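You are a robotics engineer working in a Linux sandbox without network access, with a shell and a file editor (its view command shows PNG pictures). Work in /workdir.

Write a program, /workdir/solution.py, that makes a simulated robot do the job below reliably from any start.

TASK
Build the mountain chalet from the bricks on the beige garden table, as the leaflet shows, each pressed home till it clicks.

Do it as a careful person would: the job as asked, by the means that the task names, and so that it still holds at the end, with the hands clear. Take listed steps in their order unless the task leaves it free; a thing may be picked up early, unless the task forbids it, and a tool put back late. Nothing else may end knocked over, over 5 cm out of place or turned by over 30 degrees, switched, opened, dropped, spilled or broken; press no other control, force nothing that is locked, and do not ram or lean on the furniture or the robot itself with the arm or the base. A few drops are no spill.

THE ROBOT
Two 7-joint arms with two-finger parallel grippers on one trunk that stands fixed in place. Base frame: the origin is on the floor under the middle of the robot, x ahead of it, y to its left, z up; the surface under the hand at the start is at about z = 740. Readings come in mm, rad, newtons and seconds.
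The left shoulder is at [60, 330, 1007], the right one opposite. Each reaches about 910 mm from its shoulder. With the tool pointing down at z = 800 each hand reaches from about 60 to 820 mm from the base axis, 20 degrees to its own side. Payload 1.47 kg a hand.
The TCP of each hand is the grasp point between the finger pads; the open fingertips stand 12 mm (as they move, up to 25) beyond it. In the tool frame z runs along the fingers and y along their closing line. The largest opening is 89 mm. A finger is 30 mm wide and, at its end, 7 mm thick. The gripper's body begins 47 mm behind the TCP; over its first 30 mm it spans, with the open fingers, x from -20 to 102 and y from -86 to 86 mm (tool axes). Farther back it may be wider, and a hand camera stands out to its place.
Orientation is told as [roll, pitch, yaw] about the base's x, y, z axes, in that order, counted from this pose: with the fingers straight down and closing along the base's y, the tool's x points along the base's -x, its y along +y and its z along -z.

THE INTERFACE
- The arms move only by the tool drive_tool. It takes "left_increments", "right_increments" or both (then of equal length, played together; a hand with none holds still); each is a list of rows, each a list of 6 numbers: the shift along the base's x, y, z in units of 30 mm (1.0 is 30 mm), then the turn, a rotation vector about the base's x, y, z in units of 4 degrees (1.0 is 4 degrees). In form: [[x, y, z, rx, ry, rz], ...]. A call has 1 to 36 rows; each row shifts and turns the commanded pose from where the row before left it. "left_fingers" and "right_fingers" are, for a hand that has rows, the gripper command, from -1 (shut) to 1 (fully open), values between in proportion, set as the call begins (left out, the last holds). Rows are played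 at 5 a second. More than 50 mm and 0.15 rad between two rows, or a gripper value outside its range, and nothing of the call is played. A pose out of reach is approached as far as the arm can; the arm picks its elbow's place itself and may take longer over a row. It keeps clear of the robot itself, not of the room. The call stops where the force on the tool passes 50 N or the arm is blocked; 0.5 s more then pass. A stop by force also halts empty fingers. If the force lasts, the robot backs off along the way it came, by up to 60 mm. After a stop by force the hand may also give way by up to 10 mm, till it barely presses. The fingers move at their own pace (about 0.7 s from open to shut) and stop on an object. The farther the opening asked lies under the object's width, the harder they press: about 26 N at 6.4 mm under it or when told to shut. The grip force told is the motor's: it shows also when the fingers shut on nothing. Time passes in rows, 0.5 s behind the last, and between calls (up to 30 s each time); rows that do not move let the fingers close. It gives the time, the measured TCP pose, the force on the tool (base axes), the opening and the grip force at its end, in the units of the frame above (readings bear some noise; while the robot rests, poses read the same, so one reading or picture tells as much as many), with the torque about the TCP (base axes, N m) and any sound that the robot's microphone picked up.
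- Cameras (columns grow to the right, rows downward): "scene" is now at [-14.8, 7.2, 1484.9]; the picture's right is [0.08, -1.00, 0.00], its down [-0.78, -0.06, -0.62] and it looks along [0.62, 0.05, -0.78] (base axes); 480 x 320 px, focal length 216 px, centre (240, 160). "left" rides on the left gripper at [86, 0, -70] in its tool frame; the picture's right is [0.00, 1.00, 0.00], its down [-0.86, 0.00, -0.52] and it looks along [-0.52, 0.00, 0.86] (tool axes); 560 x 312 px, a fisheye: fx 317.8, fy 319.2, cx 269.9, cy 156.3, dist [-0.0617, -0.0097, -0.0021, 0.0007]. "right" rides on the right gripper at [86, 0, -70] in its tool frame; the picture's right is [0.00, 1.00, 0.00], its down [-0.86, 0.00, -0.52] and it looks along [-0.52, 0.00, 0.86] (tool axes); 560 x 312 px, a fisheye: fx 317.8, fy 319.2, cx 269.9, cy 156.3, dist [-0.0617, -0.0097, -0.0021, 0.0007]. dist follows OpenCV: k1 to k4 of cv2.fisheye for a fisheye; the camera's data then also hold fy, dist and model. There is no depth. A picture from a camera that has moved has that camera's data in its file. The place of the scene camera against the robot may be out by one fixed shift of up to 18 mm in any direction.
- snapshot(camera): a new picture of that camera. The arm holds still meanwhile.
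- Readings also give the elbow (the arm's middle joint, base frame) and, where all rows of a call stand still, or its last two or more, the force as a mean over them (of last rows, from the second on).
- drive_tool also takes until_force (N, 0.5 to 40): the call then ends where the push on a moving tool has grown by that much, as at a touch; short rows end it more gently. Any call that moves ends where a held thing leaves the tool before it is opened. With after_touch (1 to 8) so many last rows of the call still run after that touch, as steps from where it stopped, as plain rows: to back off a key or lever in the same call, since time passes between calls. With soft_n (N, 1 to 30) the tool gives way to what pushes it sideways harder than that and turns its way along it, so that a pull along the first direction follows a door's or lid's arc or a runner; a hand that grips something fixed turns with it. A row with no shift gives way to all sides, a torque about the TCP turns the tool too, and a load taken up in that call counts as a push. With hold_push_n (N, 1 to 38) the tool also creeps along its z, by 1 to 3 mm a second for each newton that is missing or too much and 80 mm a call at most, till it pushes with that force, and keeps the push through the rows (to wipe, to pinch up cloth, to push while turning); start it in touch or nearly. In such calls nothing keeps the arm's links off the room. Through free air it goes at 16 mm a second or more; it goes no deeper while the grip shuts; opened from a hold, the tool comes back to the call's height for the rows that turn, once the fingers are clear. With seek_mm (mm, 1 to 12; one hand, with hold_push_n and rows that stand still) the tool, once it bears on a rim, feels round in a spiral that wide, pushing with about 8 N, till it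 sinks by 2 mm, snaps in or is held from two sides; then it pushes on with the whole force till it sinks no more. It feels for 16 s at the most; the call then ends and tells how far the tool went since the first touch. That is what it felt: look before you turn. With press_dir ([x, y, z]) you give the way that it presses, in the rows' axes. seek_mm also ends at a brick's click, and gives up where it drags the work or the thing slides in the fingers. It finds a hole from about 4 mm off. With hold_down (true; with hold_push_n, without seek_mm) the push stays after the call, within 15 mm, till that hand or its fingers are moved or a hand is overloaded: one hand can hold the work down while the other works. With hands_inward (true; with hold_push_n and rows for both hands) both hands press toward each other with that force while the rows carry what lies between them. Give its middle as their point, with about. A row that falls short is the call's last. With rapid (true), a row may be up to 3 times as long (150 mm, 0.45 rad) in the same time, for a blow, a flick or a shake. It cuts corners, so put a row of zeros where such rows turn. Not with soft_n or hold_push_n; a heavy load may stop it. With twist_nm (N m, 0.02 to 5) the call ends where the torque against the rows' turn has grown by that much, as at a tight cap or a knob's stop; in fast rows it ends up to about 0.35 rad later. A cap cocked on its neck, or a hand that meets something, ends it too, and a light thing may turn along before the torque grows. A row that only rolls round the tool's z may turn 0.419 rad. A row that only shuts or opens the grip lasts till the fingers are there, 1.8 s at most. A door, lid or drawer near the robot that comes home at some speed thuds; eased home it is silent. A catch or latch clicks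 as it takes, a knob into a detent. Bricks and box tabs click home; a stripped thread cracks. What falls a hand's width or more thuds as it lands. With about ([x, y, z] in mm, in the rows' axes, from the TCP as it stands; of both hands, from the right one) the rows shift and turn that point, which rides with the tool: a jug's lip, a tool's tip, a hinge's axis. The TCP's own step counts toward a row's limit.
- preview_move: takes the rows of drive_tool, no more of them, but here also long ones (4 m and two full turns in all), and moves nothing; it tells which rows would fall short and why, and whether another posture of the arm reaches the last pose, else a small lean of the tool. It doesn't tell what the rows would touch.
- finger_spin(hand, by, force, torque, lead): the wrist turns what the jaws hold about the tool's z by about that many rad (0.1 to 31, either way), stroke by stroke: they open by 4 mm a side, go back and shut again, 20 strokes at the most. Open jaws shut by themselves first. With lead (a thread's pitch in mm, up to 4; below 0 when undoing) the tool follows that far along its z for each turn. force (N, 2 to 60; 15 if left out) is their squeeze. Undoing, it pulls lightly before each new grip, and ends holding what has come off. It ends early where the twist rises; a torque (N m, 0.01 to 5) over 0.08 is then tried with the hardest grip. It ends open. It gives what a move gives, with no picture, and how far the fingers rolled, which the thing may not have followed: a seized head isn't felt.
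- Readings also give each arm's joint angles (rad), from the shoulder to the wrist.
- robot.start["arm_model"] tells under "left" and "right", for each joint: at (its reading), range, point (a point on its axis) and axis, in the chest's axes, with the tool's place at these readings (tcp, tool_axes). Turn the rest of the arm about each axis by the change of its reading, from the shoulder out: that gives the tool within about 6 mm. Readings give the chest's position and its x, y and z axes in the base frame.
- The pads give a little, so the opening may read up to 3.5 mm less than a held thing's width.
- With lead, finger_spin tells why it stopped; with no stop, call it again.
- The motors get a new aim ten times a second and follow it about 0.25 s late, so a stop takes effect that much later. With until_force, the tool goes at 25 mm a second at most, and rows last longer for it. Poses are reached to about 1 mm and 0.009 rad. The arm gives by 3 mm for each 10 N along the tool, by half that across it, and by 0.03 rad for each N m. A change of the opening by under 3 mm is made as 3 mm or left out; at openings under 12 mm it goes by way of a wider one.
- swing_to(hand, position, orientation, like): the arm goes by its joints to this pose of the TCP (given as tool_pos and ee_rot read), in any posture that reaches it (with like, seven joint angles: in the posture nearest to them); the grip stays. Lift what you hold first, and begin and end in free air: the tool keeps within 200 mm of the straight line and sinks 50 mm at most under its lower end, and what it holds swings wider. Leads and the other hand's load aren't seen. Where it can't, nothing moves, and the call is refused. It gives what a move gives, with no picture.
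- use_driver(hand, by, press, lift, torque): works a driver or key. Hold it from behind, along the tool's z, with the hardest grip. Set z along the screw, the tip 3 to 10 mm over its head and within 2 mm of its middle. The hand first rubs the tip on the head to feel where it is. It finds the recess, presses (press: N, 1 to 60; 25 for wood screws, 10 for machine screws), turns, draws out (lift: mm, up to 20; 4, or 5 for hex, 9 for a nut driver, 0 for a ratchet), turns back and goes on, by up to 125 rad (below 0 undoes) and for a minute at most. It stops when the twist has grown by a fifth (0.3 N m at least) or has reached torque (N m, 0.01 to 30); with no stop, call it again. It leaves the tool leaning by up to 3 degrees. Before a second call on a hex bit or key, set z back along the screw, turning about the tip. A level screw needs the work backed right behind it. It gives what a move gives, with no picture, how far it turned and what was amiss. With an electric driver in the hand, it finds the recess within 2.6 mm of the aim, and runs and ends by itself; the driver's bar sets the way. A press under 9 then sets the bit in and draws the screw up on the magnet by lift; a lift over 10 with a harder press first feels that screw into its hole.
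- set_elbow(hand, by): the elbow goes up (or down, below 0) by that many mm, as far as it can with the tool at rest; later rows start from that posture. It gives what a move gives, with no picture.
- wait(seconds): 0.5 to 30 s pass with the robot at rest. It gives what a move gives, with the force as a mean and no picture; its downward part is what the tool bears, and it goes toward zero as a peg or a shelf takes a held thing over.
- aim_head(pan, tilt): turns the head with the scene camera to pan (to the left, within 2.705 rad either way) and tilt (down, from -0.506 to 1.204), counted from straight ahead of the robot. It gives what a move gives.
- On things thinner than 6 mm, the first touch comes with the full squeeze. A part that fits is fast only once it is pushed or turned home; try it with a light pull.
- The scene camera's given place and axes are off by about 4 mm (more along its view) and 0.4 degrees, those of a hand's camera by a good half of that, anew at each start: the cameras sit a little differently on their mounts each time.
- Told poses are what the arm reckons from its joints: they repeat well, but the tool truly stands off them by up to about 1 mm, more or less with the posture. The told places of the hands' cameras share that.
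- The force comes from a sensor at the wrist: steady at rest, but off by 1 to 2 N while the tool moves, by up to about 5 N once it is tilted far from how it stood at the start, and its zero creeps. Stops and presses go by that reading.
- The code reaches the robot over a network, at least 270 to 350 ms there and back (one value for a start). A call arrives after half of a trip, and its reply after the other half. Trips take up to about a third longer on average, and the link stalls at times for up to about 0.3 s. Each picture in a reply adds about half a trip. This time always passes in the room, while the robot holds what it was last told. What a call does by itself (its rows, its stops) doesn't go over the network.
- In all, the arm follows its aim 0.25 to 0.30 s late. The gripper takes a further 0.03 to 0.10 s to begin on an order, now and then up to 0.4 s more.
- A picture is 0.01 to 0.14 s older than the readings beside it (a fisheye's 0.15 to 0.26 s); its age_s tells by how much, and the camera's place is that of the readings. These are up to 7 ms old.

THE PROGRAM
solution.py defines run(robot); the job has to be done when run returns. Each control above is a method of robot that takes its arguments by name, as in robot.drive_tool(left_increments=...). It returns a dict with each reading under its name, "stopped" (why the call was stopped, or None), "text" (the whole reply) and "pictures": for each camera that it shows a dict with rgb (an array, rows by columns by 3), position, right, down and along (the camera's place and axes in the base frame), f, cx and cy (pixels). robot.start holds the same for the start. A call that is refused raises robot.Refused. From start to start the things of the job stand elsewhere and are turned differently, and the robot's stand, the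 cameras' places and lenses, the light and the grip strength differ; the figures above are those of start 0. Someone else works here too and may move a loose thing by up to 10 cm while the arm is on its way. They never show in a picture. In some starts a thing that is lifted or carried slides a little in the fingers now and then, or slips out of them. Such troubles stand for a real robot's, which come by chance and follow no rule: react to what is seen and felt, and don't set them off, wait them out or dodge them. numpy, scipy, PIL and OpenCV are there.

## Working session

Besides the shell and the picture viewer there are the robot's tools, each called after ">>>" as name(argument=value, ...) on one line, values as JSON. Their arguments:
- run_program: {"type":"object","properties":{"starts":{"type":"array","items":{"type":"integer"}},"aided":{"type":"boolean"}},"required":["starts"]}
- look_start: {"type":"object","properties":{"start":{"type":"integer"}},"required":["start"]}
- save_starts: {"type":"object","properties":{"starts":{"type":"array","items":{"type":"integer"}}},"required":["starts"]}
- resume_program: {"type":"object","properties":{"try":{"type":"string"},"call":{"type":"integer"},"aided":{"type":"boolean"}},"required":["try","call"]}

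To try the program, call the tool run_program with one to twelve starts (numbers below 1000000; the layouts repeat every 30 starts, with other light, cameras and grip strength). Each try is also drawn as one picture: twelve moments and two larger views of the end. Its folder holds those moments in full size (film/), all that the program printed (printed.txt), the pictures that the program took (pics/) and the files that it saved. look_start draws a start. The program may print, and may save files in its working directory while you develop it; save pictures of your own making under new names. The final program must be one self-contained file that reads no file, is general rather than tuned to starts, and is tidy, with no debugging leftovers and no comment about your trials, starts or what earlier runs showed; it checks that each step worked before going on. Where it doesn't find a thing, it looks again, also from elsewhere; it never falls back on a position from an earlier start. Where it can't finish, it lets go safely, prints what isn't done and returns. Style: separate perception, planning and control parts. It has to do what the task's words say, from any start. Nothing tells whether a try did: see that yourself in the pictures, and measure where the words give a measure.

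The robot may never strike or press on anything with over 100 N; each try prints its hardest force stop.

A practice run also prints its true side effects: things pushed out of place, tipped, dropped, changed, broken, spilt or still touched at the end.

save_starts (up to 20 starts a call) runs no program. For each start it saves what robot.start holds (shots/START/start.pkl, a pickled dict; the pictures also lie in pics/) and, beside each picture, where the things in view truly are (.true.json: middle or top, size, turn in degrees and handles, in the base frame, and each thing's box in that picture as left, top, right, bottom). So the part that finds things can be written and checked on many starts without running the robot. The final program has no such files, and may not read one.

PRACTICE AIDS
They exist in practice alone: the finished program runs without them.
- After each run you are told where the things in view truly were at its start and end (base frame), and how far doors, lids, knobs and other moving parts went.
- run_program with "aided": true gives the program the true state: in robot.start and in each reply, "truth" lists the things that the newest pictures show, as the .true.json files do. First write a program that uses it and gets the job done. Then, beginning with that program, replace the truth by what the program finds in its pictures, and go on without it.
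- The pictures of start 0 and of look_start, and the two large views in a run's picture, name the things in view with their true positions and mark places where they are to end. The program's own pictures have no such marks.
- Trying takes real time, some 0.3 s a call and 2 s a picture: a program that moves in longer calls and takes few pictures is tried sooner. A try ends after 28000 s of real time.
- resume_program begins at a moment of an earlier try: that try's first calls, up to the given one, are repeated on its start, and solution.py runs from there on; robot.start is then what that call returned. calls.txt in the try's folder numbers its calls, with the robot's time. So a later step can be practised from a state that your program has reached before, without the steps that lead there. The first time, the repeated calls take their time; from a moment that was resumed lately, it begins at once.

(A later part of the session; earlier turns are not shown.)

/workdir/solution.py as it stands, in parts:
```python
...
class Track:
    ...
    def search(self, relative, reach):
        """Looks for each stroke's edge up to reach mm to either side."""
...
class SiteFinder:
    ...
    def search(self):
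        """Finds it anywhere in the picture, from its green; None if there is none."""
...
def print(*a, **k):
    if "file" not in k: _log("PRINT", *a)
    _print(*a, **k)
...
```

>>> run_program(starts=[101,102,103,104,105,106,107,108,109,110,111,112], aided=true)

```text
start 101: the program ran to its end; ended at 902 s after 473 calls; force stops 0; side effects: none; picture: runs/016_start101/film.png
truly, at the start (base frame, mm): green base plate middle [639.0, -30.0, 745.0], turned -12.0 degrees; grey two-by-three brick middle [712.0, 213.0, 752.0], turned -6.0 degrees; brown two-by-three brick middle [599.0, -381.0, 752.0], turned -41.0 degrees; grey two-by-three brick middle [509.0, 324.0, 752.0], turned -130.0 degrees; white two-by-three brick middle [693.0, 323.0, 752.0], turned -98.0 degrees; blue two-by-three brick middle [605.0, 150.0, 752.0], turned 84.0 degrees; white two-by-three brick middle [594.0, 301.0, 752.0], turned 120.0 degrees; brown two-by-three brick middle [813.0, 248.0, 752.0], turned 106.0 degrees; brown two-by-three brick middle [453.0, -270.0, 752.0], turned -43.0 degrees; red two-by-three sloped brick middle [502.0, -83.0, 752.0], turned 51.0 degrees; red two-by-three sloped brick middle [559.0, 394.0, 752.0], turned 83.0 degrees; yellow two-by-three brick middle [590.0, -235.0, 752.0], turned 3.0 degrees; red two-by-three sloped brick middle [724.0, 109.0, 752.0], turned 29.0 degrees; red two-by-three sloped brick middle [435.0, 180.0, 752.0], turned 19.0 degrees; red two-by-three sloped brick middle [510.0, -176.0, 752.0], turned -90.0 degrees; red two-by-three sloped brick middle [542.0, 113.0, 752.0], turned -75.0 degrees
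truly, at the end (base frame, mm): green base plate middle [640.0, -30.0, 745.0], turned -15.0 degrees; red two-by-three sloped brick middle [595.0, -10.0, 797.0], turned 165.0 degrees; red two-by-three sloped brick middle [657.0, -26.0, 835.0], turned -15.0 degrees; red two-by-three sloped brick middle [611.0, -14.0, 816.0], turned 165.0 degrees; red two-by-three sloped brick middle [626.0, -18.0, 835.0], turned 165.0 degrees; red two-by-three sloped brick middle [673.0, -30.0, 816.0], turned -15.0 degrees; red two-by-three sloped brick middle [688.0, -35.0, 796.0], turned -15.0 degrees; grey two-by-two brick middle [644.0, -14.0, 854.0], turned -105.0 degrees
The chalet is built.
built 16 pics 107 real 3486s cpu 48s {'calls': 353, 'n_calibrate': 2, 'n_pick': 19, 'n_fill': 16, 'pressTrue': 16, 'n_set_down': 3}

start 102: the program ran to its end; ended at 914 s after 464 calls; force stops 0; side effects: none; picture: runs/016_start102/film.png
truly, at the start (base frame, mm): green base plate middle [619.0, 119.0, 745.0], turned -88.0 degrees; grey two-by-three brick middle [430.0, 159.0, 752.0], turned 158.0 degrees; brown two-by-three brick middle [464.0, 27.0, 752.0], turned -103.0 degrees; grey two-by-three brick middle [641.0, 260.0, 752.0], turned -59.0 degrees; white two-by-three brick middle [511.0, 305.0, 752.0], turned -117.0 degrees; blue two-by-three brick middle [666.0, -127.0, 752.0], turned -138.0 degrees; white two-by-three brick middle [670.0, 428.0, 752.0], turned -35.0 degrees; brown two-by-three brick middle [688.0, 555.0, 752.0], turned -57.0 degrees; brown two-by-three brick middle [527.0, -245.0, 752.0], turned -67.0 degrees; red two-by-three sloped brick middle [516.0, -66.0, 752.0], turned -178.0 degrees; red two-by-three sloped brick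 middle [563.0, 428.0, 752.0], turned -64.0 degrees; yellow two-by-three brick middle [496.0, 154.0, 752.0], turned 77.0 degrees; red two-by-three sloped brick middle [451.0, 429.0, 752.0], turned -19.0 degrees; red two-by-three sloped brick middle [562.0, 236.0, 752.0], turned 77.0 degrees; red two-by-three sloped brick middle [643.0, -207.0, 752.0], turned -132.0 degrees; red two-by-three sloped brick middle [483.0, 518.0, 752.0], turned -159.0 degrees
truly, at the end (base frame, mm): green base plate middle [618.0, 123.0, 745.0], turned -86.0 degrees; red two-by-three sloped brick middle [629.0, 76.0, 797.0], turned -86.0 degrees; red two-by-three sloped brick middle [624.0, 156.0, 816.0], turned 94.0 degrees; red two-by-three sloped brick middle [628.0, 92.0, 816.0], turned -87.0 degrees; red two-by-three sloped brick middle [623.0, 172.0, 797.0], turned 94.0 degrees; red two-by-three sloped brick middle [627.0, 108.0, 835.0], turned -86.0 degrees; red two-by-three sloped brick middle [625.0, 140.0, 835.0], turned 94.0 degrees; grey two-by-two brick middle [634.0, 124.0, 854.0], turned 94.0 degrees
The chalet is built.
built 16 pics 99 real 3334s cpu 46s {'calls': 358, 'n_calibrate': 2, 'n_pick': 19, 'n_fill': 16, 'pressTrue': 16, 'n_set_down': 3}

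start 103: the program ran to its end; ended at 885 s after 466 calls; force stops 0; side effects: none; picture: runs/016_start103/film.png
truly, at the start (base frame, mm): green base plate middle [634.0, -18.0, 745.0], turned 9.0 degrees; grey two-by-three brick middle [737.0, 84.0, 752.0], turned 149.0 degrees; brown two-by-three brick middle [533.0, -338.0, 752.0], turned 33.0 degrees; grey two-by-three brick middle [583.0, -228.0, 752.0], turned 72.0 degrees; white two-by-three brick middle [654.0, 222.0, 752.0], turned -26.0 degrees; blue two-by-three brick middle [687.0, -216.0, 752.0], turned -49.0 degrees; white two-by-three brick middle [522.0, 393.0, 752.0], turned 124.0 degrees; brown two-by-three brick middle [712.0, 366.0, 752.0], turned -63.0 degrees; brown two-by-three brick middle [507.0, -253.0, 752.0], turned -173.0 degrees; red two-by-three sloped brick middle [645.0, -538.0, 752.0], turned -177.0 degrees; red two-by-three sloped brick middle [491.0, 52.0, 752.0], turned -136.0 degrees; yellow two-by-three brick middle [668.0, -358.0, 752.0], turned -13.0 degrees; red two-by-three sloped brick middle [525.0, 290.0, 752.0], turned 125.0 degrees; red two-by-three sloped brick middle [567.0, 125.0, 752.0], turned 76.0 degrees; red two-by-three sloped brick middle [822.0, -395.0, 752.0], turned -166.0 degrees; red two-by-three sloped brick middle [735.0, 165.0, 752.0], turned -82.0 degrees
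truly, at the end (base frame, mm): green base plate middle [635.0, -18.0, 745.0], turned 9.0 degrees; grey two-by-three brick middle [605.0, -31.0, 758.0], turned 99.0 degrees; red two-by-three sloped brick middle [652.0, -23.0, 835.0], turned 9.0 degrees; red two-by-three sloped brick middle [589.0, -34.0, 797.0], turned -171.0 degrees; yellow two-by-three brick middle [636.0, -26.0, 816.0], turned -81.0 degrees; red two-by-three sloped brick middle [605.0, -31.0, 816.0], turned -171.0 degrees; red two-by-three sloped brick middle [684.0, -18.0, 796.0], turned 9.0 degrees; red two-by-three sloped brick middle [621.0, -28.0, 835.0], turned -171.0 degrees; red two-by-three sloped brick middle [668.0, -21.0, 816.0], turned 9.0 degrees; grey two-by-two brick middle [638.0, -34.0, 854.0], turned 10.0 degrees
brown brick: the fingers did not shut on the brick
The chalet is built.
built 16 pics 99 real 3451s cpu 46s {'calls': 357, 'n_calibrate': 2, 'n_pick': 19, 'n_back_off': 1, 'n_fill': 16, 'pressTrue': 16, 'n_set_down': 2, 'pressFalse': 1, 'n_press_from_above': 1}

start 104: the program ran to its end; ended at 912 s after 493 calls; force stops 0; side effects: none; picture: runs/016_start104/film.png
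truly, at the start (base frame, mm): green base plate middle [602.0, 88.0, 745.0], turned -2.0 degrees; grey two-by-three brick middle [468.0, 454.0, 752.0], turned -118.0 degrees; brown two-by-three brick middle [482.0, -133.0, 752.0], turned 32.0 degrees; grey two-by-three brick middle [628.0, 187.0, 752.0], turned 118.0 degrees; white two-by-three brick middle [657.0, 339.0, 752.0], turned 175.0 degrees; blue two-by-three brick middle [572.0, -136.0, 752.0], turned 57.0 degrees; white two-by-three brick middle [464.0, 138.0, 752.0], turned -32.0 degrees; brown two-by-three brick middle [716.0, 148.0, 752.0], turned 60.0 degrees; brown two-by-three brick middle [500.0, -218.0, 752.0], turned 91.0 degrees; red two-by-three sloped brick middle [767.0, -273.0, 752.0], turned 92.0 degrees; red two-by-three sloped brick middle [479.0, 209.0, 752.0], turned -120.0 degrees; yellow two-by-three brick middle [598.0, -241.0, 752.0], turned -180.0 degrees; red two-by-three sloped brick middle [622.0, 438.0, 752.0], turned 179.0 degrees; red two-by-three sloped brick middle [540.0, 331.0, 752.0], turned -67.0 degrees; red two-by-three sloped brick middle [446.0, 69.0, 752.0], turned 84.0 degrees; red two-by-three sloped brick middle [519.0, -52.0, 752.0], turned 153.0 degrees
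truly, at the end (base frame, mm): green base plate middle [609.0, 84.0, 745.0], turned -5.0 degrees; grey two-by-three brick middle [642.0, 89.0, 758.0], turned -95.0 degrees; brown two-by-three brick middle [610.0, 92.0, 758.0], turned 85.0 degrees; grey two-by-three brick middle [578.0, 95.0, 758.0], turned 85.0 degrees; white two-by-three brick middle [642.0, 89.0, 777.0], turned 85.0 degrees; blue two-by-three brick middle [610.0, 92.0, 777.0], turned 85.0 degrees; white two-by-three brick middle [578.0, 95.0, 777.0], turned -95.0 degrees; brown two-by-three brick middle [626.0, 91.0, 797.0], turned 85.0 degrees; brown two-by-three brick middle [594.0, 94.0, 797.0], turned 85.0 degrees; red two-by-three sloped brick middle [626.0, 91.0, 835.0], turned -5.0 degrees; red two-by-three sloped brick middle [658.0, 88.0, 797.0], turned -5.0 degrees; yellow two-by-three brick middle [610.0, 92.0, 816.0], turned 85.0 degrees; red two-by-three sloped brick middle [594.0, 94.0, 835.0], turned 175.0 degrees; red two-by-three sloped brick middle [642.0, 89.0, 816.0], turned -5.0 degrees; red two-by-three sloped brick middle [562.0, 96.0, 797.0], turned 175.0 degrees; red two-by-three sloped brick middle [578.0, 95.0, 816.0], turned 175.0 degrees
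red sloped brick: the brick has slipped out of the fingers
The chalet is built.
built 16 pics 103 real 3711s cpu 42s {'calls': 382, 'n_calibrate': 2, 'n_pick': 20, 'n_fill': 17, 'pressTrue': 16, 'n_set_down': 3, 'pressFalse': 4, 'n_press_from_above': 2, 'n_back_off': 1}

start 105: the program ran to its end; ended at 1024 s after 490 calls; force stops 0; side effects: none; picture: runs/016_start105/film.png
truly, at the start (base frame, mm): green base plate middle [677.0, 64.0, 745.0], turned 1.0 degrees; grey two-by-three brick middle [734.0, 185.0, 752.0], turned -148.0 degrees; brown two-by-three brick middle [551.0, 15.0, 752.0], turned -83.0 degrees; grey two-by-three brick middle [514.0, 153.0, 752.0], turned -67.0 degrees; white two-by-three brick middle [503.0, 410.0, 752.0], turned -72.0 degrees; blue two-by-three brick middle [654.0, 192.0, 752.0], turned -145.0 degrees; white two-by-three brick middle [693.0, 412.0, 752.0], turned 152.0 degrees; brown two-by-three brick middle [493.0, 229.0, 752.0], turned -122.0 degrees; brown two-by-three brick middle [697.0, -128.0, 752.0], turned -157.0 degrees; red two-by-three sloped brick middle [746.0, -43.0, 752.0], turned -97.0 degrees; red two-by-three sloped brick middle [734.0, 584.0, 752.0], turned 17.0 degrees; yellow two-by-three brick middle [589.0, -196.0, 752.0], turned 113.0 degrees; red two-by-three sloped brick middle [639.0, 316.0, 752.0], turned 115.0 degrees; red two-by-three sloped brick middle [714.0, 318.0, 752.0], turned -31.0 degrees; red two-by-three sloped brick middle [775.0, -320.0, 752.0], turned -131.0 degrees; red two-by-three sloped brick middle [495.0, 340.0, 752.0], turned 175.0 degrees
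truly, at the end (base frame, mm): green base plate middle [657.0, 94.0, 745.0], turned 2.0 degrees; red two-by-three sloped brick middle [625.0, 85.0, 816.0], turned -178.0 degrees; red two-by-three sloped brick middle [641.0, 85.0, 835.0], turned -178.0 degrees; red two-by-three sloped brick middle [705.0, 88.0, 797.0], turned 2.0 degrees; red two-by-three sloped brick middle [609.0, 84.0, 797.0], turned -178.0 degrees; red two-by-three sloped brick middle [673.0, 87.0, 835.0], turned 2.0 degrees; red two-by-three sloped brick middle [689.0, 87.0, 816.0], turned 2.0 degrees; grey two-by-two brick middle [658.0, 78.0, 854.0], turned 2.0 degrees
The chalet is built.
built 16 pics 102 real 3962s cpu 51s {'calls': 373, 'n_calibrate': 2, 'n_draw_site_nearer': 3, 'n_pick': 22, 'n_fill': 16, 'pressTrue': 16, 'n_set_down': 6}

start 106: the program ran to its end; ended at 942 s after 532 calls; force stops 0; side effects: none; picture: runs/016_start106/film.png
truly, at the start (base frame, mm): green base plate middle [655.0, 21.0, 745.0], turned 145.0 degrees; grey two-by-three brick middle [623.0, 357.0, 752.0], turned 12.0 degrees; brown two-by-three brick middle [603.0, -261.0, 752.0], turned 138.0 degrees; grey two-by-three brick middle [733.0, 359.0, 752.0], turned -105.0 degrees; white two-by-three brick middle [538.0, 487.0, 752.0], turned -163.0 degrees; blue two-by-three brick middle [602.0, 202.0, 752.0], turned 96.0 degrees; white two-by-three brick middle [644.0, 444.0, 752.0], turned -113.0 degrees; brown two-by-three brick middle [738.0, 195.0, 752.0], turned -91.0 degrees; brown two-by-three brick middle [577.0, -108.0, 752.0], turned 125.0 degrees; red two-by-three sloped brick middle [422.0, 109.0, 752.0], turned 165.0 degrees; red two-by-three sloped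 brick middle [533.0, 178.0, 752.0], turned 127.0 degrees; yellow two-by-three brick middle [470.0, -105.0, 752.0], turned 37.0 degrees; red two-by-three sloped brick middle [446.0, 199.0, 752.0], turned -138.0 degrees; red two-by-three sloped brick middle [491.0, 310.0, 752.0], turned -136.0 degrees; red two-by-three sloped brick middle [484.0, -193.0, 752.0], turned -31.0 degrees; red two-by-three sloped brick middle [566.0, 296.0, 752.0], turned 70.0 degrees
truly, at the end (base frame, mm): green base plate middle [627.0, 7.0, 745.0], turned 144.0 degrees; grey two-by-three brick middle [605.0, 33.0, 758.0], turned 54.0 degrees; brown two-by-three brick middle [618.0, 23.0, 797.0], turned 54.0 degrees; grey two-by-three brick middle [657.0, -5.0, 758.0], turned -126.0 degrees; white two-by-three brick middle [657.0, -5.0, 777.0], turned 54.0 degrees; blue two-by-three brick middle [631.0, 14.0, 777.0], turned 54.0 degrees; white two-by-three brick middle [605.0, 33.0, 777.0], turned -126.0 degrees; brown two-by-three brick middle [644.0, 4.0, 797.0], turned -126.0 degrees; brown two-by-three brick middle [631.0, 14.0, 758.0], turned 54.0 degrees; red two-by-three sloped brick middle [670.0, -14.0, 796.0], turned -36.0 degrees; red two-by-three sloped brick middle [592.0, 42.0, 797.0], turned 144.0 degrees; yellow two-by-three brick middle [631.0, 14.0, 816.0], turned 54.0 degrees; red two-by-three sloped brick middle [657.0, -5.0, 816.0], turned -36.0 degrees; red two-by-three sloped brick middle [644.0, 4.0, 835.0], turned -36.0 degrees; red two-by-three sloped brick middle [605.0, 33.0, 816.0], turned 144.0 degrees; red two-by-three sloped brick middle [619.0, 23.0, 835.0], turned 144.0 degrees
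grey brick: the fingers did not shut on the brick
grey brick: the brick does not catch on the studs
The chalet is built.
built 16 pics 114 real 3652s cpu 65s {'calls': 411, 'n_calibrate': 2, 'n_draw_site_nearer': 1, 'n_pick': 19, 'n_fill': 17, 'pressTrue': 16, 'n_back_off': 2, 'pressFalse': 7, 'n_put_away': 1, 'n_set_down': 2}

start 107: the program ran to its end; ended at 1048 s after 544 calls; force stops 0; side effects: none; picture: runs/016_start107/film.png
truly, at the start (base frame, mm): green base plate middle [670.0, 147.0, 745.0], turned 1.0 degrees; grey two-by-three brick middle [734.0, 280.0, 752.0], turned -73.0 degrees; brown two-by-three brick middle [469.0, -72.0, 752.0], turned -102.0 degrees; grey two-by-three brick middle [535.0, 202.0, 752.0], turned 165.0 degrees; white two-by-three brick middle [665.0, 412.0, 752.0], turned -179.0 degrees; blue two-by-three brick middle [681.0, -330.0, 752.0], turned -131.0 degrees; white two-by-three brick middle [637.0, 286.0, 752.0], turned -171.0 degrees; brown two-by-three brick middle [465.0, 237.0, 752.0], turned -4.0 degrees; brown two-by-three brick middle [456.0, -187.0, 752.0], turned -81.0 degrees; red two-by-three sloped brick middle [649.0, -221.0, 752.0], turned 31.0 degrees; red two-by-three sloped brick middle [464.0, 479.0, 752.0], turned -147.0 degrees; yellow two-by-three brick middle [581.0, -213.0, 752.0], turned 176.0 degrees; red two-by-three sloped brick middle [595.0, 357.0, 752.0], turned -161.0 degrees; red two-by-three sloped brick middle [604.0, 486.0, 752.0], turned 95.0 degrees; red two-by-three sloped brick middle [547.0, 114.0, 752.0], turned 129.0 degrees; red two-by-three sloped brick middle [450.0, 305.0, 752.0], turned 104.0 degrees
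truly, at the end (base frame, mm): green base plate middle [675.0, 149.0, 745.0], turned -3.0 degrees; grey two-by-three brick middle [643.0, 143.0, 758.0], turned 87.0 degrees; red two-by-three sloped brick middle [691.0, 140.0, 835.0], turned -3.0 degrees; red two-by-three sloped brick middle [659.0, 142.0, 835.0], turned 177.0 degrees; red two-by-three sloped brick middle [627.0, 144.0, 797.0], turned 177.0 degrees; red two-by-three sloped brick middle [643.0, 143.0, 816.0], turned 177.0 degrees; red two-by-three sloped brick middle [723.0, 139.0, 797.0], turned -3.0 degrees; red two-by-three sloped brick middle [707.0, 139.0, 816.0], turned -3.0 degrees; grey two-by-two brick middle [674.0, 133.0, 854.0], turned 87.0 degrees
blue brick: the brick has slipped out of the fingers
The chalet is built.
built 16 pics 104 real 4192s cpu 46s {'calls': 428, 'n_calibrate': 2, 'n_pick': 21, 'n_fill': 17, 'pressTrue': 15, 'n_search': 1, 'n_set_down': 4, 'n_back_off': 1, 'pressFalse': 5, 'n_press_from_above': 2}

start 108: the program ran to its end; ended at 874 s after 470 calls; force stops 0; side effects: none; picture: runs/016_start108/film.png
truly, at the start (base frame, mm): green base plate middle [605.0, -15.0, 745.0], turned -156.0 degrees; grey two-by-three brick middle [650.0, 519.0, 752.0], turned -95.0 degrees; brown two-by-three brick middle [554.0, 105.0, 752.0], turned 77.0 degrees; grey two-by-three brick middle [599.0, 193.0, 752.0], turned 19.0 degrees; white two-by-three brick middle [440.0, 378.0, 752.0], turned 13.0 degrees; blue two-by-three brick middle [467.0, -203.0, 752.0], turned -162.0 degrees; white two-by-three brick middle [799.0, 372.0, 752.0], turned 30.0 degrees; brown two-by-three brick middle [671.0, 121.0, 752.0], turned 78.0 degrees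; brown two-by-three brick middle [486.0, -130.0, 752.0], turned -178.0 degrees; red two-by-three sloped brick middle [579.0, -228.0, 752.0], turned 54.0 degrees; red two-by-three sloped brick middle [446.0, 162.0, 752.0], turned 125.0 degrees; yellow two-by-three brick middle [575.0, -142.0, 752.0], turned 160.0 degrees; red two-by-three sloped brick middle [685.0, 206.0, 752.0], turned -166.0 degrees; red two-by-three sloped brick middle [452.0, -45.0, 752.0], turned -108.0 degrees; red two-by-three sloped brick middle [610.0, -328.0, 752.0], turned 110.0 degrees; red two-by-three sloped brick middle [551.0, 312.0, 752.0], turned 127.0 degrees
truly, at the end (base frame, mm): green base plate middle [602.0, -13.0, 745.0], turned -157.0 degrees; grey two-by-three brick middle [576.0, -33.0, 758.0], turned -67.0 degrees; red two-by-three sloped brick middle [561.0, -39.0, 797.0], turned -157.0 degrees; red two-by-three sloped brick middle [576.0, -33.0, 816.0], turned -157.0 degrees; red two-by-three sloped brick middle [635.0, -8.0, 816.0], turned 23.0 degrees; red two-by-three sloped brick middle [650.0, -2.0, 797.0], turned 23.0 degrees; red two-by-three sloped brick middle [620.0, -15.0, 835.0], turned 23.0 degrees; red two-by-three sloped brick middle [591.0, -27.0, 835.0], turned -157.0 degrees; grey two-by-two brick middle [609.0, -28.0, 854.0], turned -67.0 degrees
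grey brick: the fingers did not shut on the brick
brown brick: the brick has slid in the fingers
The chalet is built.
built 16 pics 98 real 3482s cpu 51s {'calls': 363, 'n_calibrate': 2, 'n_pick': 19, 'n_fill': 17, 'pressTrue': 16, 'n_back_off': 2, 'n_set_down': 2, 'n_put_away': 1}

start 109: the program ran to its end; ended at 1048 s after 519 calls; force stops 0; side effects: none; picture: runs/016_start109/film.png
truly, at the start (base frame, mm): green base plate middle [642.0, -84.0, 745.0], turned -1.0 degrees; grey two-by-three brick middle [714.0, 89.0, 752.0], turned -63.0 degrees; brown two-by-three brick middle [632.0, -213.0, 752.0], turned 61.0 degrees; grey two-by-three brick middle [579.0, 92.0, 752.0], turned -71.0 degrees; white two-by-three brick middle [481.0, -60.0, 752.0], turned 27.0 degrees; blue two-by-three brick middle [644.0, -379.0, 752.0], turned 158.0 degrees; white two-by-three brick middle [425.0, 297.0, 752.0], turned 70.0 degrees; brown two-by-three brick middle [467.0, 224.0, 752.0], turned 162.0 degrees; brown two-by-three brick middle [716.0, -397.0, 752.0], turned -91.0 degrees; red two-by-three sloped brick middle [446.0, -145.0, 752.0], turned 44.0 degrees; red two-by-three sloped brick middle [474.0, 153.0, 752.0], turned -58.0 degrees; yellow two-by-three brick middle [523.0, -140.0, 752.0], turned 54.0 degrees; red two-by-three sloped brick middle [497.0, 56.0, 752.0], turned 126.0 degrees; red two-by-three sloped brick middle [795.0, 184.0, 752.0], turned 148.0 degrees; red two-by-three sloped brick middle [481.0, -354.0, 752.0], turned 156.0 degrees; red two-by-three sloped brick middle [604.0, 181.0, 752.0], turned -166.0 degrees
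truly, at the end (base frame, mm): green base plate middle [639.0, -84.0, 745.0], turned -2.0 degrees; grey two-by-three brick middle [608.0, -75.0, 758.0], turned -92.0 degrees; brown two-by-three brick middle [640.0, -76.0, 758.0], turned 88.0 degrees; grey two-by-three brick middle [671.0, -78.0, 758.0], turned 88.0 degrees; white two-by-three brick middle [608.0, -75.0, 777.0], turned -92.0 degrees; blue two-by-three brick middle [640.0, -76.0, 777.0], turned 88.0 degrees; white two-by-three brick middle [671.0, -78.0, 777.0], turned -92.0 degrees; brown two-by-three brick middle [655.0, -77.0, 797.0], turned -92.0 degrees; brown two-by-three brick middle [624.0, -76.0, 797.0], turned -92.0 degrees; red two-by-three sloped brick middle [592.0, -74.0, 797.0], turned 178.0 degrees; red two-by-three sloped brick middle [699.0, -200.0, 746.0], turned 148.0 degrees; red two-by-three sloped brick middle [624.0, -76.0, 835.0], turned 178.0 degrees; red two-by-three sloped brick middle [608.0, -75.0, 816.0], turned 178.0 degrees; grey two-by-two brick middle [579.0, 26.0, 752.0], turned 80.0 degrees
red sloped brick: the brick has slipped out of the fingers
red sloped brick: the brick has slipped out of the fingers
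red sloped brick: the brick in the hand cannot be made out
red sloped brick: the brick in the hand cannot be made out
red sloped brick: the brick in the hand cannot be made out
red sloped brick: the brick in the hand cannot be made out
red sloped brick: the brick in the hand cannot be made out
Not done: 2 bricks are not set in, since the next red sloped brick could not be set in.
built 14 pics 109 real 3727s cpu 51s {'calls': 396, 'n_calibrate': 2, 'n_pick': 24, 'n_fill': 20, 'pressTrue': 14, 'n_set_down': 9, 'pressFalse': 2, 'n_back_off': 7, 'n_put_away': 5}

start 110: the program ran to its end; ended at 879 s after 449 calls; force stops 0; side effects: none; picture: runs/016_start110/film.png
truly, at the start (base frame, mm): green base plate middle [518.0, 38.0, 745.0], turned -145.0 degrees; grey two-by-three brick middle [487.0, 423.0, 752.0], turned 106.0 degrees; brown two-by-three brick middle [760.0, -195.0, 752.0], turned 105.0 degrees; grey two-by-three brick middle [621.0, 374.0, 752.0], turned 33.0 degrees; white two-by-three brick middle [546.0, 263.0, 752.0], turned 92.0 degrees; blue two-by-three brick middle [506.0, -296.0, 752.0], turned -164.0 degrees; white two-by-three brick middle [618.0, 151.0, 752.0], turned -14.0 degrees; brown two-by-three brick middle [757.0, 357.0, 752.0], turned 0.0 degrees; brown two-by-three brick middle [650.0, -182.0, 752.0], turned -73.0 degrees; red two-by-three sloped brick middle [522.0, -195.0, 752.0], turned -82.0 degrees; red two-by-three sloped brick middle [447.0, 281.0, 752.0], turned -109.0 degrees; yellow two-by-three brick middle [505.0, -118.0, 752.0], turned 62.0 degrees; red two-by-three sloped brick middle [712.0, 532.0, 752.0], turned -73.0 degrees; red two-by-three sloped brick middle [579.0, 538.0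, 752.0], turned 166.0 degrees; red two-by-three sloped brick middle [604.0, -285.0, 752.0], turned 74.0 degrees; red two-by-three sloped brick middle [467.0, 200.0, 752.0], turned 12.0 degrees
truly, at the end (base frame, mm): green base plate middle [517.0, 34.0, 745.0], turned -145.0 degrees; red two-by-three sloped brick middle [561.0, 55.0, 796.0], turned 35.0 degrees; red two-by-three sloped brick middle [483.0, -1.0, 797.0], turned -145.0 degrees; red two-by-three sloped brick middle [509.0, 18.0, 835.0], turned -145.0 degrees; red two-by-three sloped brick middle [535.0, 36.0, 835.0], turned 35.0 degrees; red two-by-three sloped brick middle [496.0, 9.0, 816.0], turned -145.0 degrees; red two-by-three sloped brick middle [548.0, 46.0, 816.0], turned 36.0 degrees; grey two-by-two brick middle [527.0, 21.0, 854.0], turned 35.0 degrees
red sloped brick: the fingers did not shut on the brick
The chalet is built.
built 16 pics 100 real 3346s cpu 45s {'calls': 336, 'n_calibrate': 2, 'n_pick': 17, 'n_fill': 16, 'pressTrue': 16, 'n_back_off': 1, 'pressFalse': 2}

start 111: the program ran to its end; ended at 924 s after 512 calls; force stops 0; side effects: none; picture: runs/016_start111/film.png
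truly, at the start (base frame, mm): green base plate middle [574.0, -20.0, 745.0], turned -131.0 degrees; grey two-by-three brick middle [574.0, 116.0, 752.0], turned 156.0 degrees; brown two-by-three brick middle [701.0, -386.0, 752.0], turned -28.0 degrees; grey two-by-three brick middle [513.0, 191.0, 752.0], turned -84.0 degrees; white two-by-three brick middle [568.0, 269.0, 752.0], turned 59.0 degrees; blue two-by-three brick middle [632.0, -464.0, 752.0], turned -70.0 degrees; white two-by-three brick middle [713.0, -72.0, 752.0], turned 68.0 degrees; brown two-by-three brick middle [743.0, 212.0, 752.0], turned -142.0 degrees; brown two-by-three brick middle [559.0, -270.0, 752.0], turned -70.0 degrees; red two-by-three sloped brick middle [635.0, -153.0, 752.0], turned -117.0 degrees; red two-by-three sloped brick middle [652.0, 373.0, 752.0], turned -152.0 degrees; yellow two-by-three brick middle [564.0, -438.0, 752.0], turned -7.0 degrees; red two-by-three sloped brick middle [694.0, 301.0, 752.0], turned 86.0 degrees; red two-by-three sloped brick middle [644.0, 110.0, 752.0], turned 12.0 degrees; red two-by-three sloped brick middle [735.0, 25.0, 752.0], turned -9.0 degrees; red two-by-three sloped brick middle [766.0, 109.0, 752.0], turned -164.0 degrees
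truly, at the end (base frame, mm): green base plate middle [572.0, -16.0, 745.0], turned -132.0 degrees; red two-by-three sloped brick middle [546.0, -57.0, 797.0], turned -132.0 degrees; red two-by-three sloped brick middle [557.0, -45.0, 816.0], turned -132.0 degrees; red two-by-three sloped brick middle [600.0, 2.0, 816.0], turned 48.0 degrees; red two-by-three sloped brick middle [611.0, 14.0, 797.0], turned 48.0 degrees; red two-by-three sloped brick middle [589.0, -10.0, 835.0], turned 48.0 degrees; red two-by-three sloped brick middle [568.0, -34.0, 835.0], turned -132.0 degrees; grey two-by-two brick middle [585.0, -27.0, 854.0], turned -42.0 degrees
The chalet is built.
built 16 pics 108 real 3674s cpu 47s {'calls': 395, 'n_calibrate': 2, 'n_pick': 18, 'n_fill': 16, 'pressTrue': 16, 'pressFalse': 6, 'n_set_down': 2, 'n_press_from_above': 1}

start 112: the program ran to its end; ended at 914 s after 478 calls; force stops 0; side effects: none; picture: runs/016_start112/film.png
truly, at the start (base frame, mm): green base plate middle [585.0, -91.0, 745.0], turned 82.0 degrees; grey two-by-three brick middle [510.0, 46.0, 752.0], turned -5.0 degrees; brown two-by-three brick middle [705.0, 42.0, 752.0], turned 79.0 degrees; grey two-by-three brick middle [526.0, 408.0, 752.0], turned -20.0 degrees; white two-by-three brick middle [625.0, 38.0, 752.0], turned -178.0 degrees; blue two-by-three brick middle [557.0, -396.0, 752.0], turned 117.0 degrees; white two-by-three brick middle [456.0, -63.0, 752.0], turned -27.0 degrees; brown two-by-three brick middle [546.0, 328.0, 752.0], turned -63.0 degrees; brown two-by-three brick middle [465.0, -293.0, 752.0], turned 15.0 degrees; red two-by-three sloped brick middle [613.0, -307.0, 752.0], turned 175.0 degrees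; red two-by-three sloped brick middle [569.0, 120.0, 752.0], turned -62.0 degrees; yellow two-by-three brick middle [688.0, -213.0, 752.0], turned -175.0 degrees; red two-by-three sloped brick middle [618.0, 398.0, 752.0], turned -74.0 degrees; red two-by-three sloped brick middle [714.0, 254.0, 752.0], turned 124.0 degrees; red two-by-three sloped brick middle [452.0, -166.0, 752.0], turned 50.0 degrees; red two-by-three sloped brick middle [430.0, 262.0, 752.0], turned -171.0 degrees
truly, at the end (base frame, mm): green base plate middle [587.0, -94.0, 745.0], turned 84.0 degrees; red two-by-three sloped brick middle [599.0, -63.0, 816.0], turned 84.0 degrees; red two-by-three sloped brick middle [590.0, -143.0, 797.0], turned -96.0 degrees; yellow two-by-three brick middle [596.0, -95.0, 816.0], turned 174.0 degrees; red two-by-three sloped brick middle [594.0, -111.0, 835.0], turned -96.0 degrees; red two-by-three sloped brick middle [592.0, -127.0, 816.0], turned -96.0 degrees; red two-by-three sloped brick middle [600.0, -48.0, 797.0], turned 84.0 degrees; red two-by-three sloped brick middle [597.0, -79.0, 835.0], turned 84.0 degrees; grey two-by-two brick middle [604.0, -96.0, 854.0], turned 174.0 degrees
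red sloped brick: the fingers did not shut on the brick
The chalet is built.
built 16 pics 102 real 3672s cpu 49s {'calls': 364, 'n_calibrate': 2, 'n_pick': 18, 'n_fill': 16, 'pressFalse': 3, 'pressTrue': 16, 'n_set_down': 1, 'n_back_off': 1}
```

```bash
cd /workdir && cp solution.py dev/solution_016.py && cp -r src dev/src_016
grep -h '^TAP' runs/016*/log.txt | python -c "
import sys,re,numpy as np
np.set_printoptions(precision=2,suppress=True)
B={}
for l in sys.stdin:
    m=re.search(r'TAP s(\d+).*bias \[(.*?)\] slip \[(.*?)\]',l)
    if m: B.setdefault(int(m[1]),[]).append(np.array((m[2]+' '+m[3]).split(),float))
for s,b in sorted(B.items()): print(s,len(b),np.median(b,0),np.std(b,0))
"; grep -E '^TAP.*(XX|top)|HANGS|STANDOFF s[0-9]+ (None|[1-9])' runs/016*/log.txt | sed -E 's/runs.016_start//; s/.log.txt//; s/ +/ /g' | cut -c1-170
```

```text
0 12 [-0.25  0.1   0.1  -0.05 -0.2 ] [0.29 0.15 0.23 0.2  0.27]
1 12 [-0.5   0.    0.4  -0.15  0.  ] [0.28 0.15 0.3  0.28 0.42]
2 12 [-0.45  0.1   0.3   0.   -0.15] [0.33 0.11 0.21 0.25 0.38]
3 11 [-0.6  0.1  0.5 -0.4  0. ] [0.57 0.2  0.31 0.44 0.49]
4 12 [-0.35 -0.1   0.4  -0.2  -0.05] [0.43 0.16 0.37 0.4  0.4 ]
5 12 [-0.4  0.2  0.4 -0.1 -0.1] [0.43 0.11 0.34 0.29 0.3 ]
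6 12 [-0.45 -0.15  0.3  -0.1  -0.3 ] [0.4  0.22 0.31 0.32 0.46]
7 12 [14.   0.1  0.5 14.6 -0.1] [7.27 0.11 0.9  7.25 0.71]
8 11 [-0.6  0.   0.3  0.   0. ] [0.36 0.08 0.37 0.27 0.24]
9 12 [-0.3   0.    0.3   0.   -0.05] [0.33 0.12 0.4  0.25 0.23]
10 11 [-0.1  0.2  0.2  0.  -0.5] [0.22 0.25 0.15 0.19 0.37]
11 12 [-0.45 -0.1   0.2  -0.05 -0.5 ] [0.53 0.17 0.4  0.35 0.37]
12 12 [-0.3  0.1  0.4  0.1 -0.3] [0.7  0.1  0.44 0.56 0.37]
13 12 [-0.2   0.    0.1  -0.15 -0.25] [0.17 0.22 0.23 0.18 0.45]
14 10 [-0.1   0.1   0.5  -0.1  -0.05] [4.69 0.14 0.39 4.64 0.43]
15 10 [-0.15  0.15  0.15 -0.2   0.  ] [0.24 0.2  0.38 0.32 0.24]
103:TAP s3 r XX touch[ 0.1 -0.2] rot[ 0.1 0.3 -0. ] 4.2@6 4.2@9 4.2@14 
103: HANGS True rise6.6
103: STANDOFF s3 3.7
103:TAP s3 r top ok touch[ 0.5 -0.3] rot[0.2 0.1 0.1] 2.8@3 2.7@6 2.5@10 2.3@14 -0.4@14 -0.5@18 -0.5@22 -0.1@1 
104:TAP s8 l XX touch[0.2 0.4] rot[ 0.1 -0.1 -0.1] 3.4@4 3.1@8 0.8@9 0.8@14 0.5@20 
104: HANGS True rise5.4
104:TAP s8 l top ok touch[-0.4 -0.2] rot[-0.2 0.2 -0.1] 0.2@2 0.2@7 0.3@1 
104:TAP s10 r XX touch[ 0.4 -0.2] rot[0.2 0.3 0.1] 4.2@3 4.2@6 4.3@10 4.3@13 
104: HANGS True rise6.1
104: STANDOFF s10 3.3
104:TAP s10 r top ok touch[-0.2 -0.4] rot[-0. 0.2 0. ] 2.7@3 2.6@7 2.6@10 2.1@14 1.9@17 -0.5@18 -0.5@1 
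104:TAP s12 l XX touch[ 0.3 -0.2] rot[-0.2 0.2 -0.1] 3.8@3 3.8@7 3.8@11 
104: HANGS False rise6.8
104:TAP s14 l XX touch[0. 0.1] rot[-0. -0.2 0.2] 4.1@4 4.2@7 4.1@12 
104: HANGS False rise5.8
106:TAP s2 l XX touch[ 0.2 -0.1] rot[-0.1 -0.5 0. ] 2.8@3 2.8@8 2.9@11 
106: HANGS False rise6.4
106:TAP s2 l XX touch[0.4 0.1] rot[-0.2 -0.2 -0.1] 2.9@2 2.9@7 3.0@10 2.8@14 
106: HANGS False rise6.5
106:TAP s2 l XX touch[-0. -0.1] rot[-0. 0.2 -0.1] 3.4@2 3.4@6 3.4@10 
106: HANGS False rise6.2
106:TAP s2 l XX touch[-0.2 0.1] rot[-0.1 -0.1 -0.1] 3.0@2 3.0@6 3.1@11 
106: HANGS False rise6.5
106:TAP s2 l XX touch[ 0.1 -0.2] rot[-0. -0.1 0.5] 2.8@4 2.8@10 
106: HANGS False rise4.9
106:TAP s2 l XX touch[ 0.5 -0.3] rot[ 0. 0.4 -0.1] 3.7@2 3.7@6 3.7@10 
106: HANGS False rise6.1
106:TAP s2 l XX touch[0.2 0.5] rot[-0.1 0.2 -0.4] 2.9@6 2.9@10 
106: HANGS False rise5.4
107:TAP s9 l XX touch[ 0.4 -0.4] rot[-0.2 0.2 -0.1] 4.2@3 4.0@7 3.8@12 
107: HANGS False rise5.3
107:TAP s10 l XX touch[0.7 0.2] rot[0.1 0.2 0.1] 4.6@2 4.6@6 4.5@11 
107: HANGS False rise6.4
107:TAP s15 l XX touch[-0. -0.] rot[-0.2 -0.3 -0. ] 3.2@3 3.0@6 2.3@9 0.1@11 0.1@14 0.1@20 
107: HANGS True rise4.7
107:TAP s15 l top XX touch[ 0.1 -0. ] rot[ 0.3 0.1 -0.2] -0.5@5 -0.6@10 -0.6@14 -0.7@17 -0.7@22 -0.7@26 -0.7@30 -0.7@34 -0.8@39 -0.5@0 
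107:TAP s15 l top XX touch[-0.6 0.1] rot[ 0.1 -0.3 0.1] -0.5@3 -0.6@8 -0.6@12 -0.7@17 -0.7@21 -0.7@26 -0.7@30 -0.7@33 -0.8@38 -0.8@42 -0.5@1 
109:TAP s6 r XX touch[ 0.7 -0.1] rot[-0.3 -0.1 -0.2] 4.3@3 4.4@6 4.3@11 4.3@16 
109: HANGS False rise6.4
109:TAP s13 r XX touch[ 0.3 -0.3] rot[ 0. 0.2 -0.4] 4.4@3 4.3@7 4.3@12 
109: HANGS False rise6.7
110:TAP s14 l XX touch[-0.6 0.2] rot[0.1 0.1 0.2] 4.0@3 4.0@8 4.0@14 
110: HANGS False rise6.7
110:TAP s14 l XX touch[-0.2 -0.1] rot[ 0.3 -0.3 -0.2] 3.7@2 3.6@8 3.6@13 
110: HANGS False rise6.8
111:TAP s4 r XX touch[-0.1 0.1] rot[-0.2 0.3 -0.1] 3.2@2 3.2@8 3.1@11 
111: HANGS False rise5.6
111:TAP s4 r XX touch[-0.2 0.1] rot[ 0. -0.1 -0. ] 3.4@2 3.3@7 3.2@11 
111: HANGS False rise6.2
111:TAP s4 r XX touch[-0.1 -0.3] rot[-0.1 -0.2 0.2] 3.2@6 3.1@11 
111: HANGS False rise6.9
111:TAP s4 r XX touch[0.6 0.1] rot[-0.2 -0.2 -0.2] 3.2@2 3.3@7 3.3@10 
111: HANGS False rise7.0
111:TAP s4 r XX touch[ 0.1 -0. ] rot[-0.1 0. -0. ] 3.4@2 3.4@7 3.3@12 
111: HANGS False rise5.8
111:TAP s14 l XX touch[-0.1 -0. ] rot[-0.1 0.2 0.2] 3.1@2 2.9@6 2.9@11 
111: HANGS True rise5.4
111: STANDOFF s14 3.4
111:TAP s14 l top ok touch[0.2 0.1] rot[ 0.1 0.1 -0.1] 2.9@3 2.7@8 2.4@10 2.1@14 -0.2@16 -0.3@20 -0.4@24 0.1@2 
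112:TAP s0 r XX touch[0.7 0.2] rot[ 0. 0.1 -0. ] 4.5@2 4.5@6 4.5@11 
112: HANGS False rise6.2
112:TAP s5 r XX touch[-0.5 0.1] rot[ 0.1 -0.2 0.3] 4.4@2 4.3@7 4.3@13 
112: HANGS False rise5.5
112:TAP s5 r XX touch[-0.3 -0.4] rot[-0. -0. 0.3] 4.5@2 4.4@7 4.4@11 
112: HANGS False rise5.2
```

```bash
cd /workdir && wc -l src/*.py dev/debug.py && ls runs | tail -20
```

```text
  264 src/a_head.py
  169 src/b_camera.py
  112 src/c_fit.py
  409 src/d_find.py
  431 src/e_plan.py
  131 src/f_control.py
  373 src/g_job.py
   85 dev/debug.py
 1974 total
013_start67
013_start68
013_start69
013_start70
013_start84
013_start89
014_start0
015_start0
016_start101
016_start102
016_start103
016_start104
016_start105
016_start106
016_start107
016_start108
016_start109
016_start110
016_start111
016_start112
```

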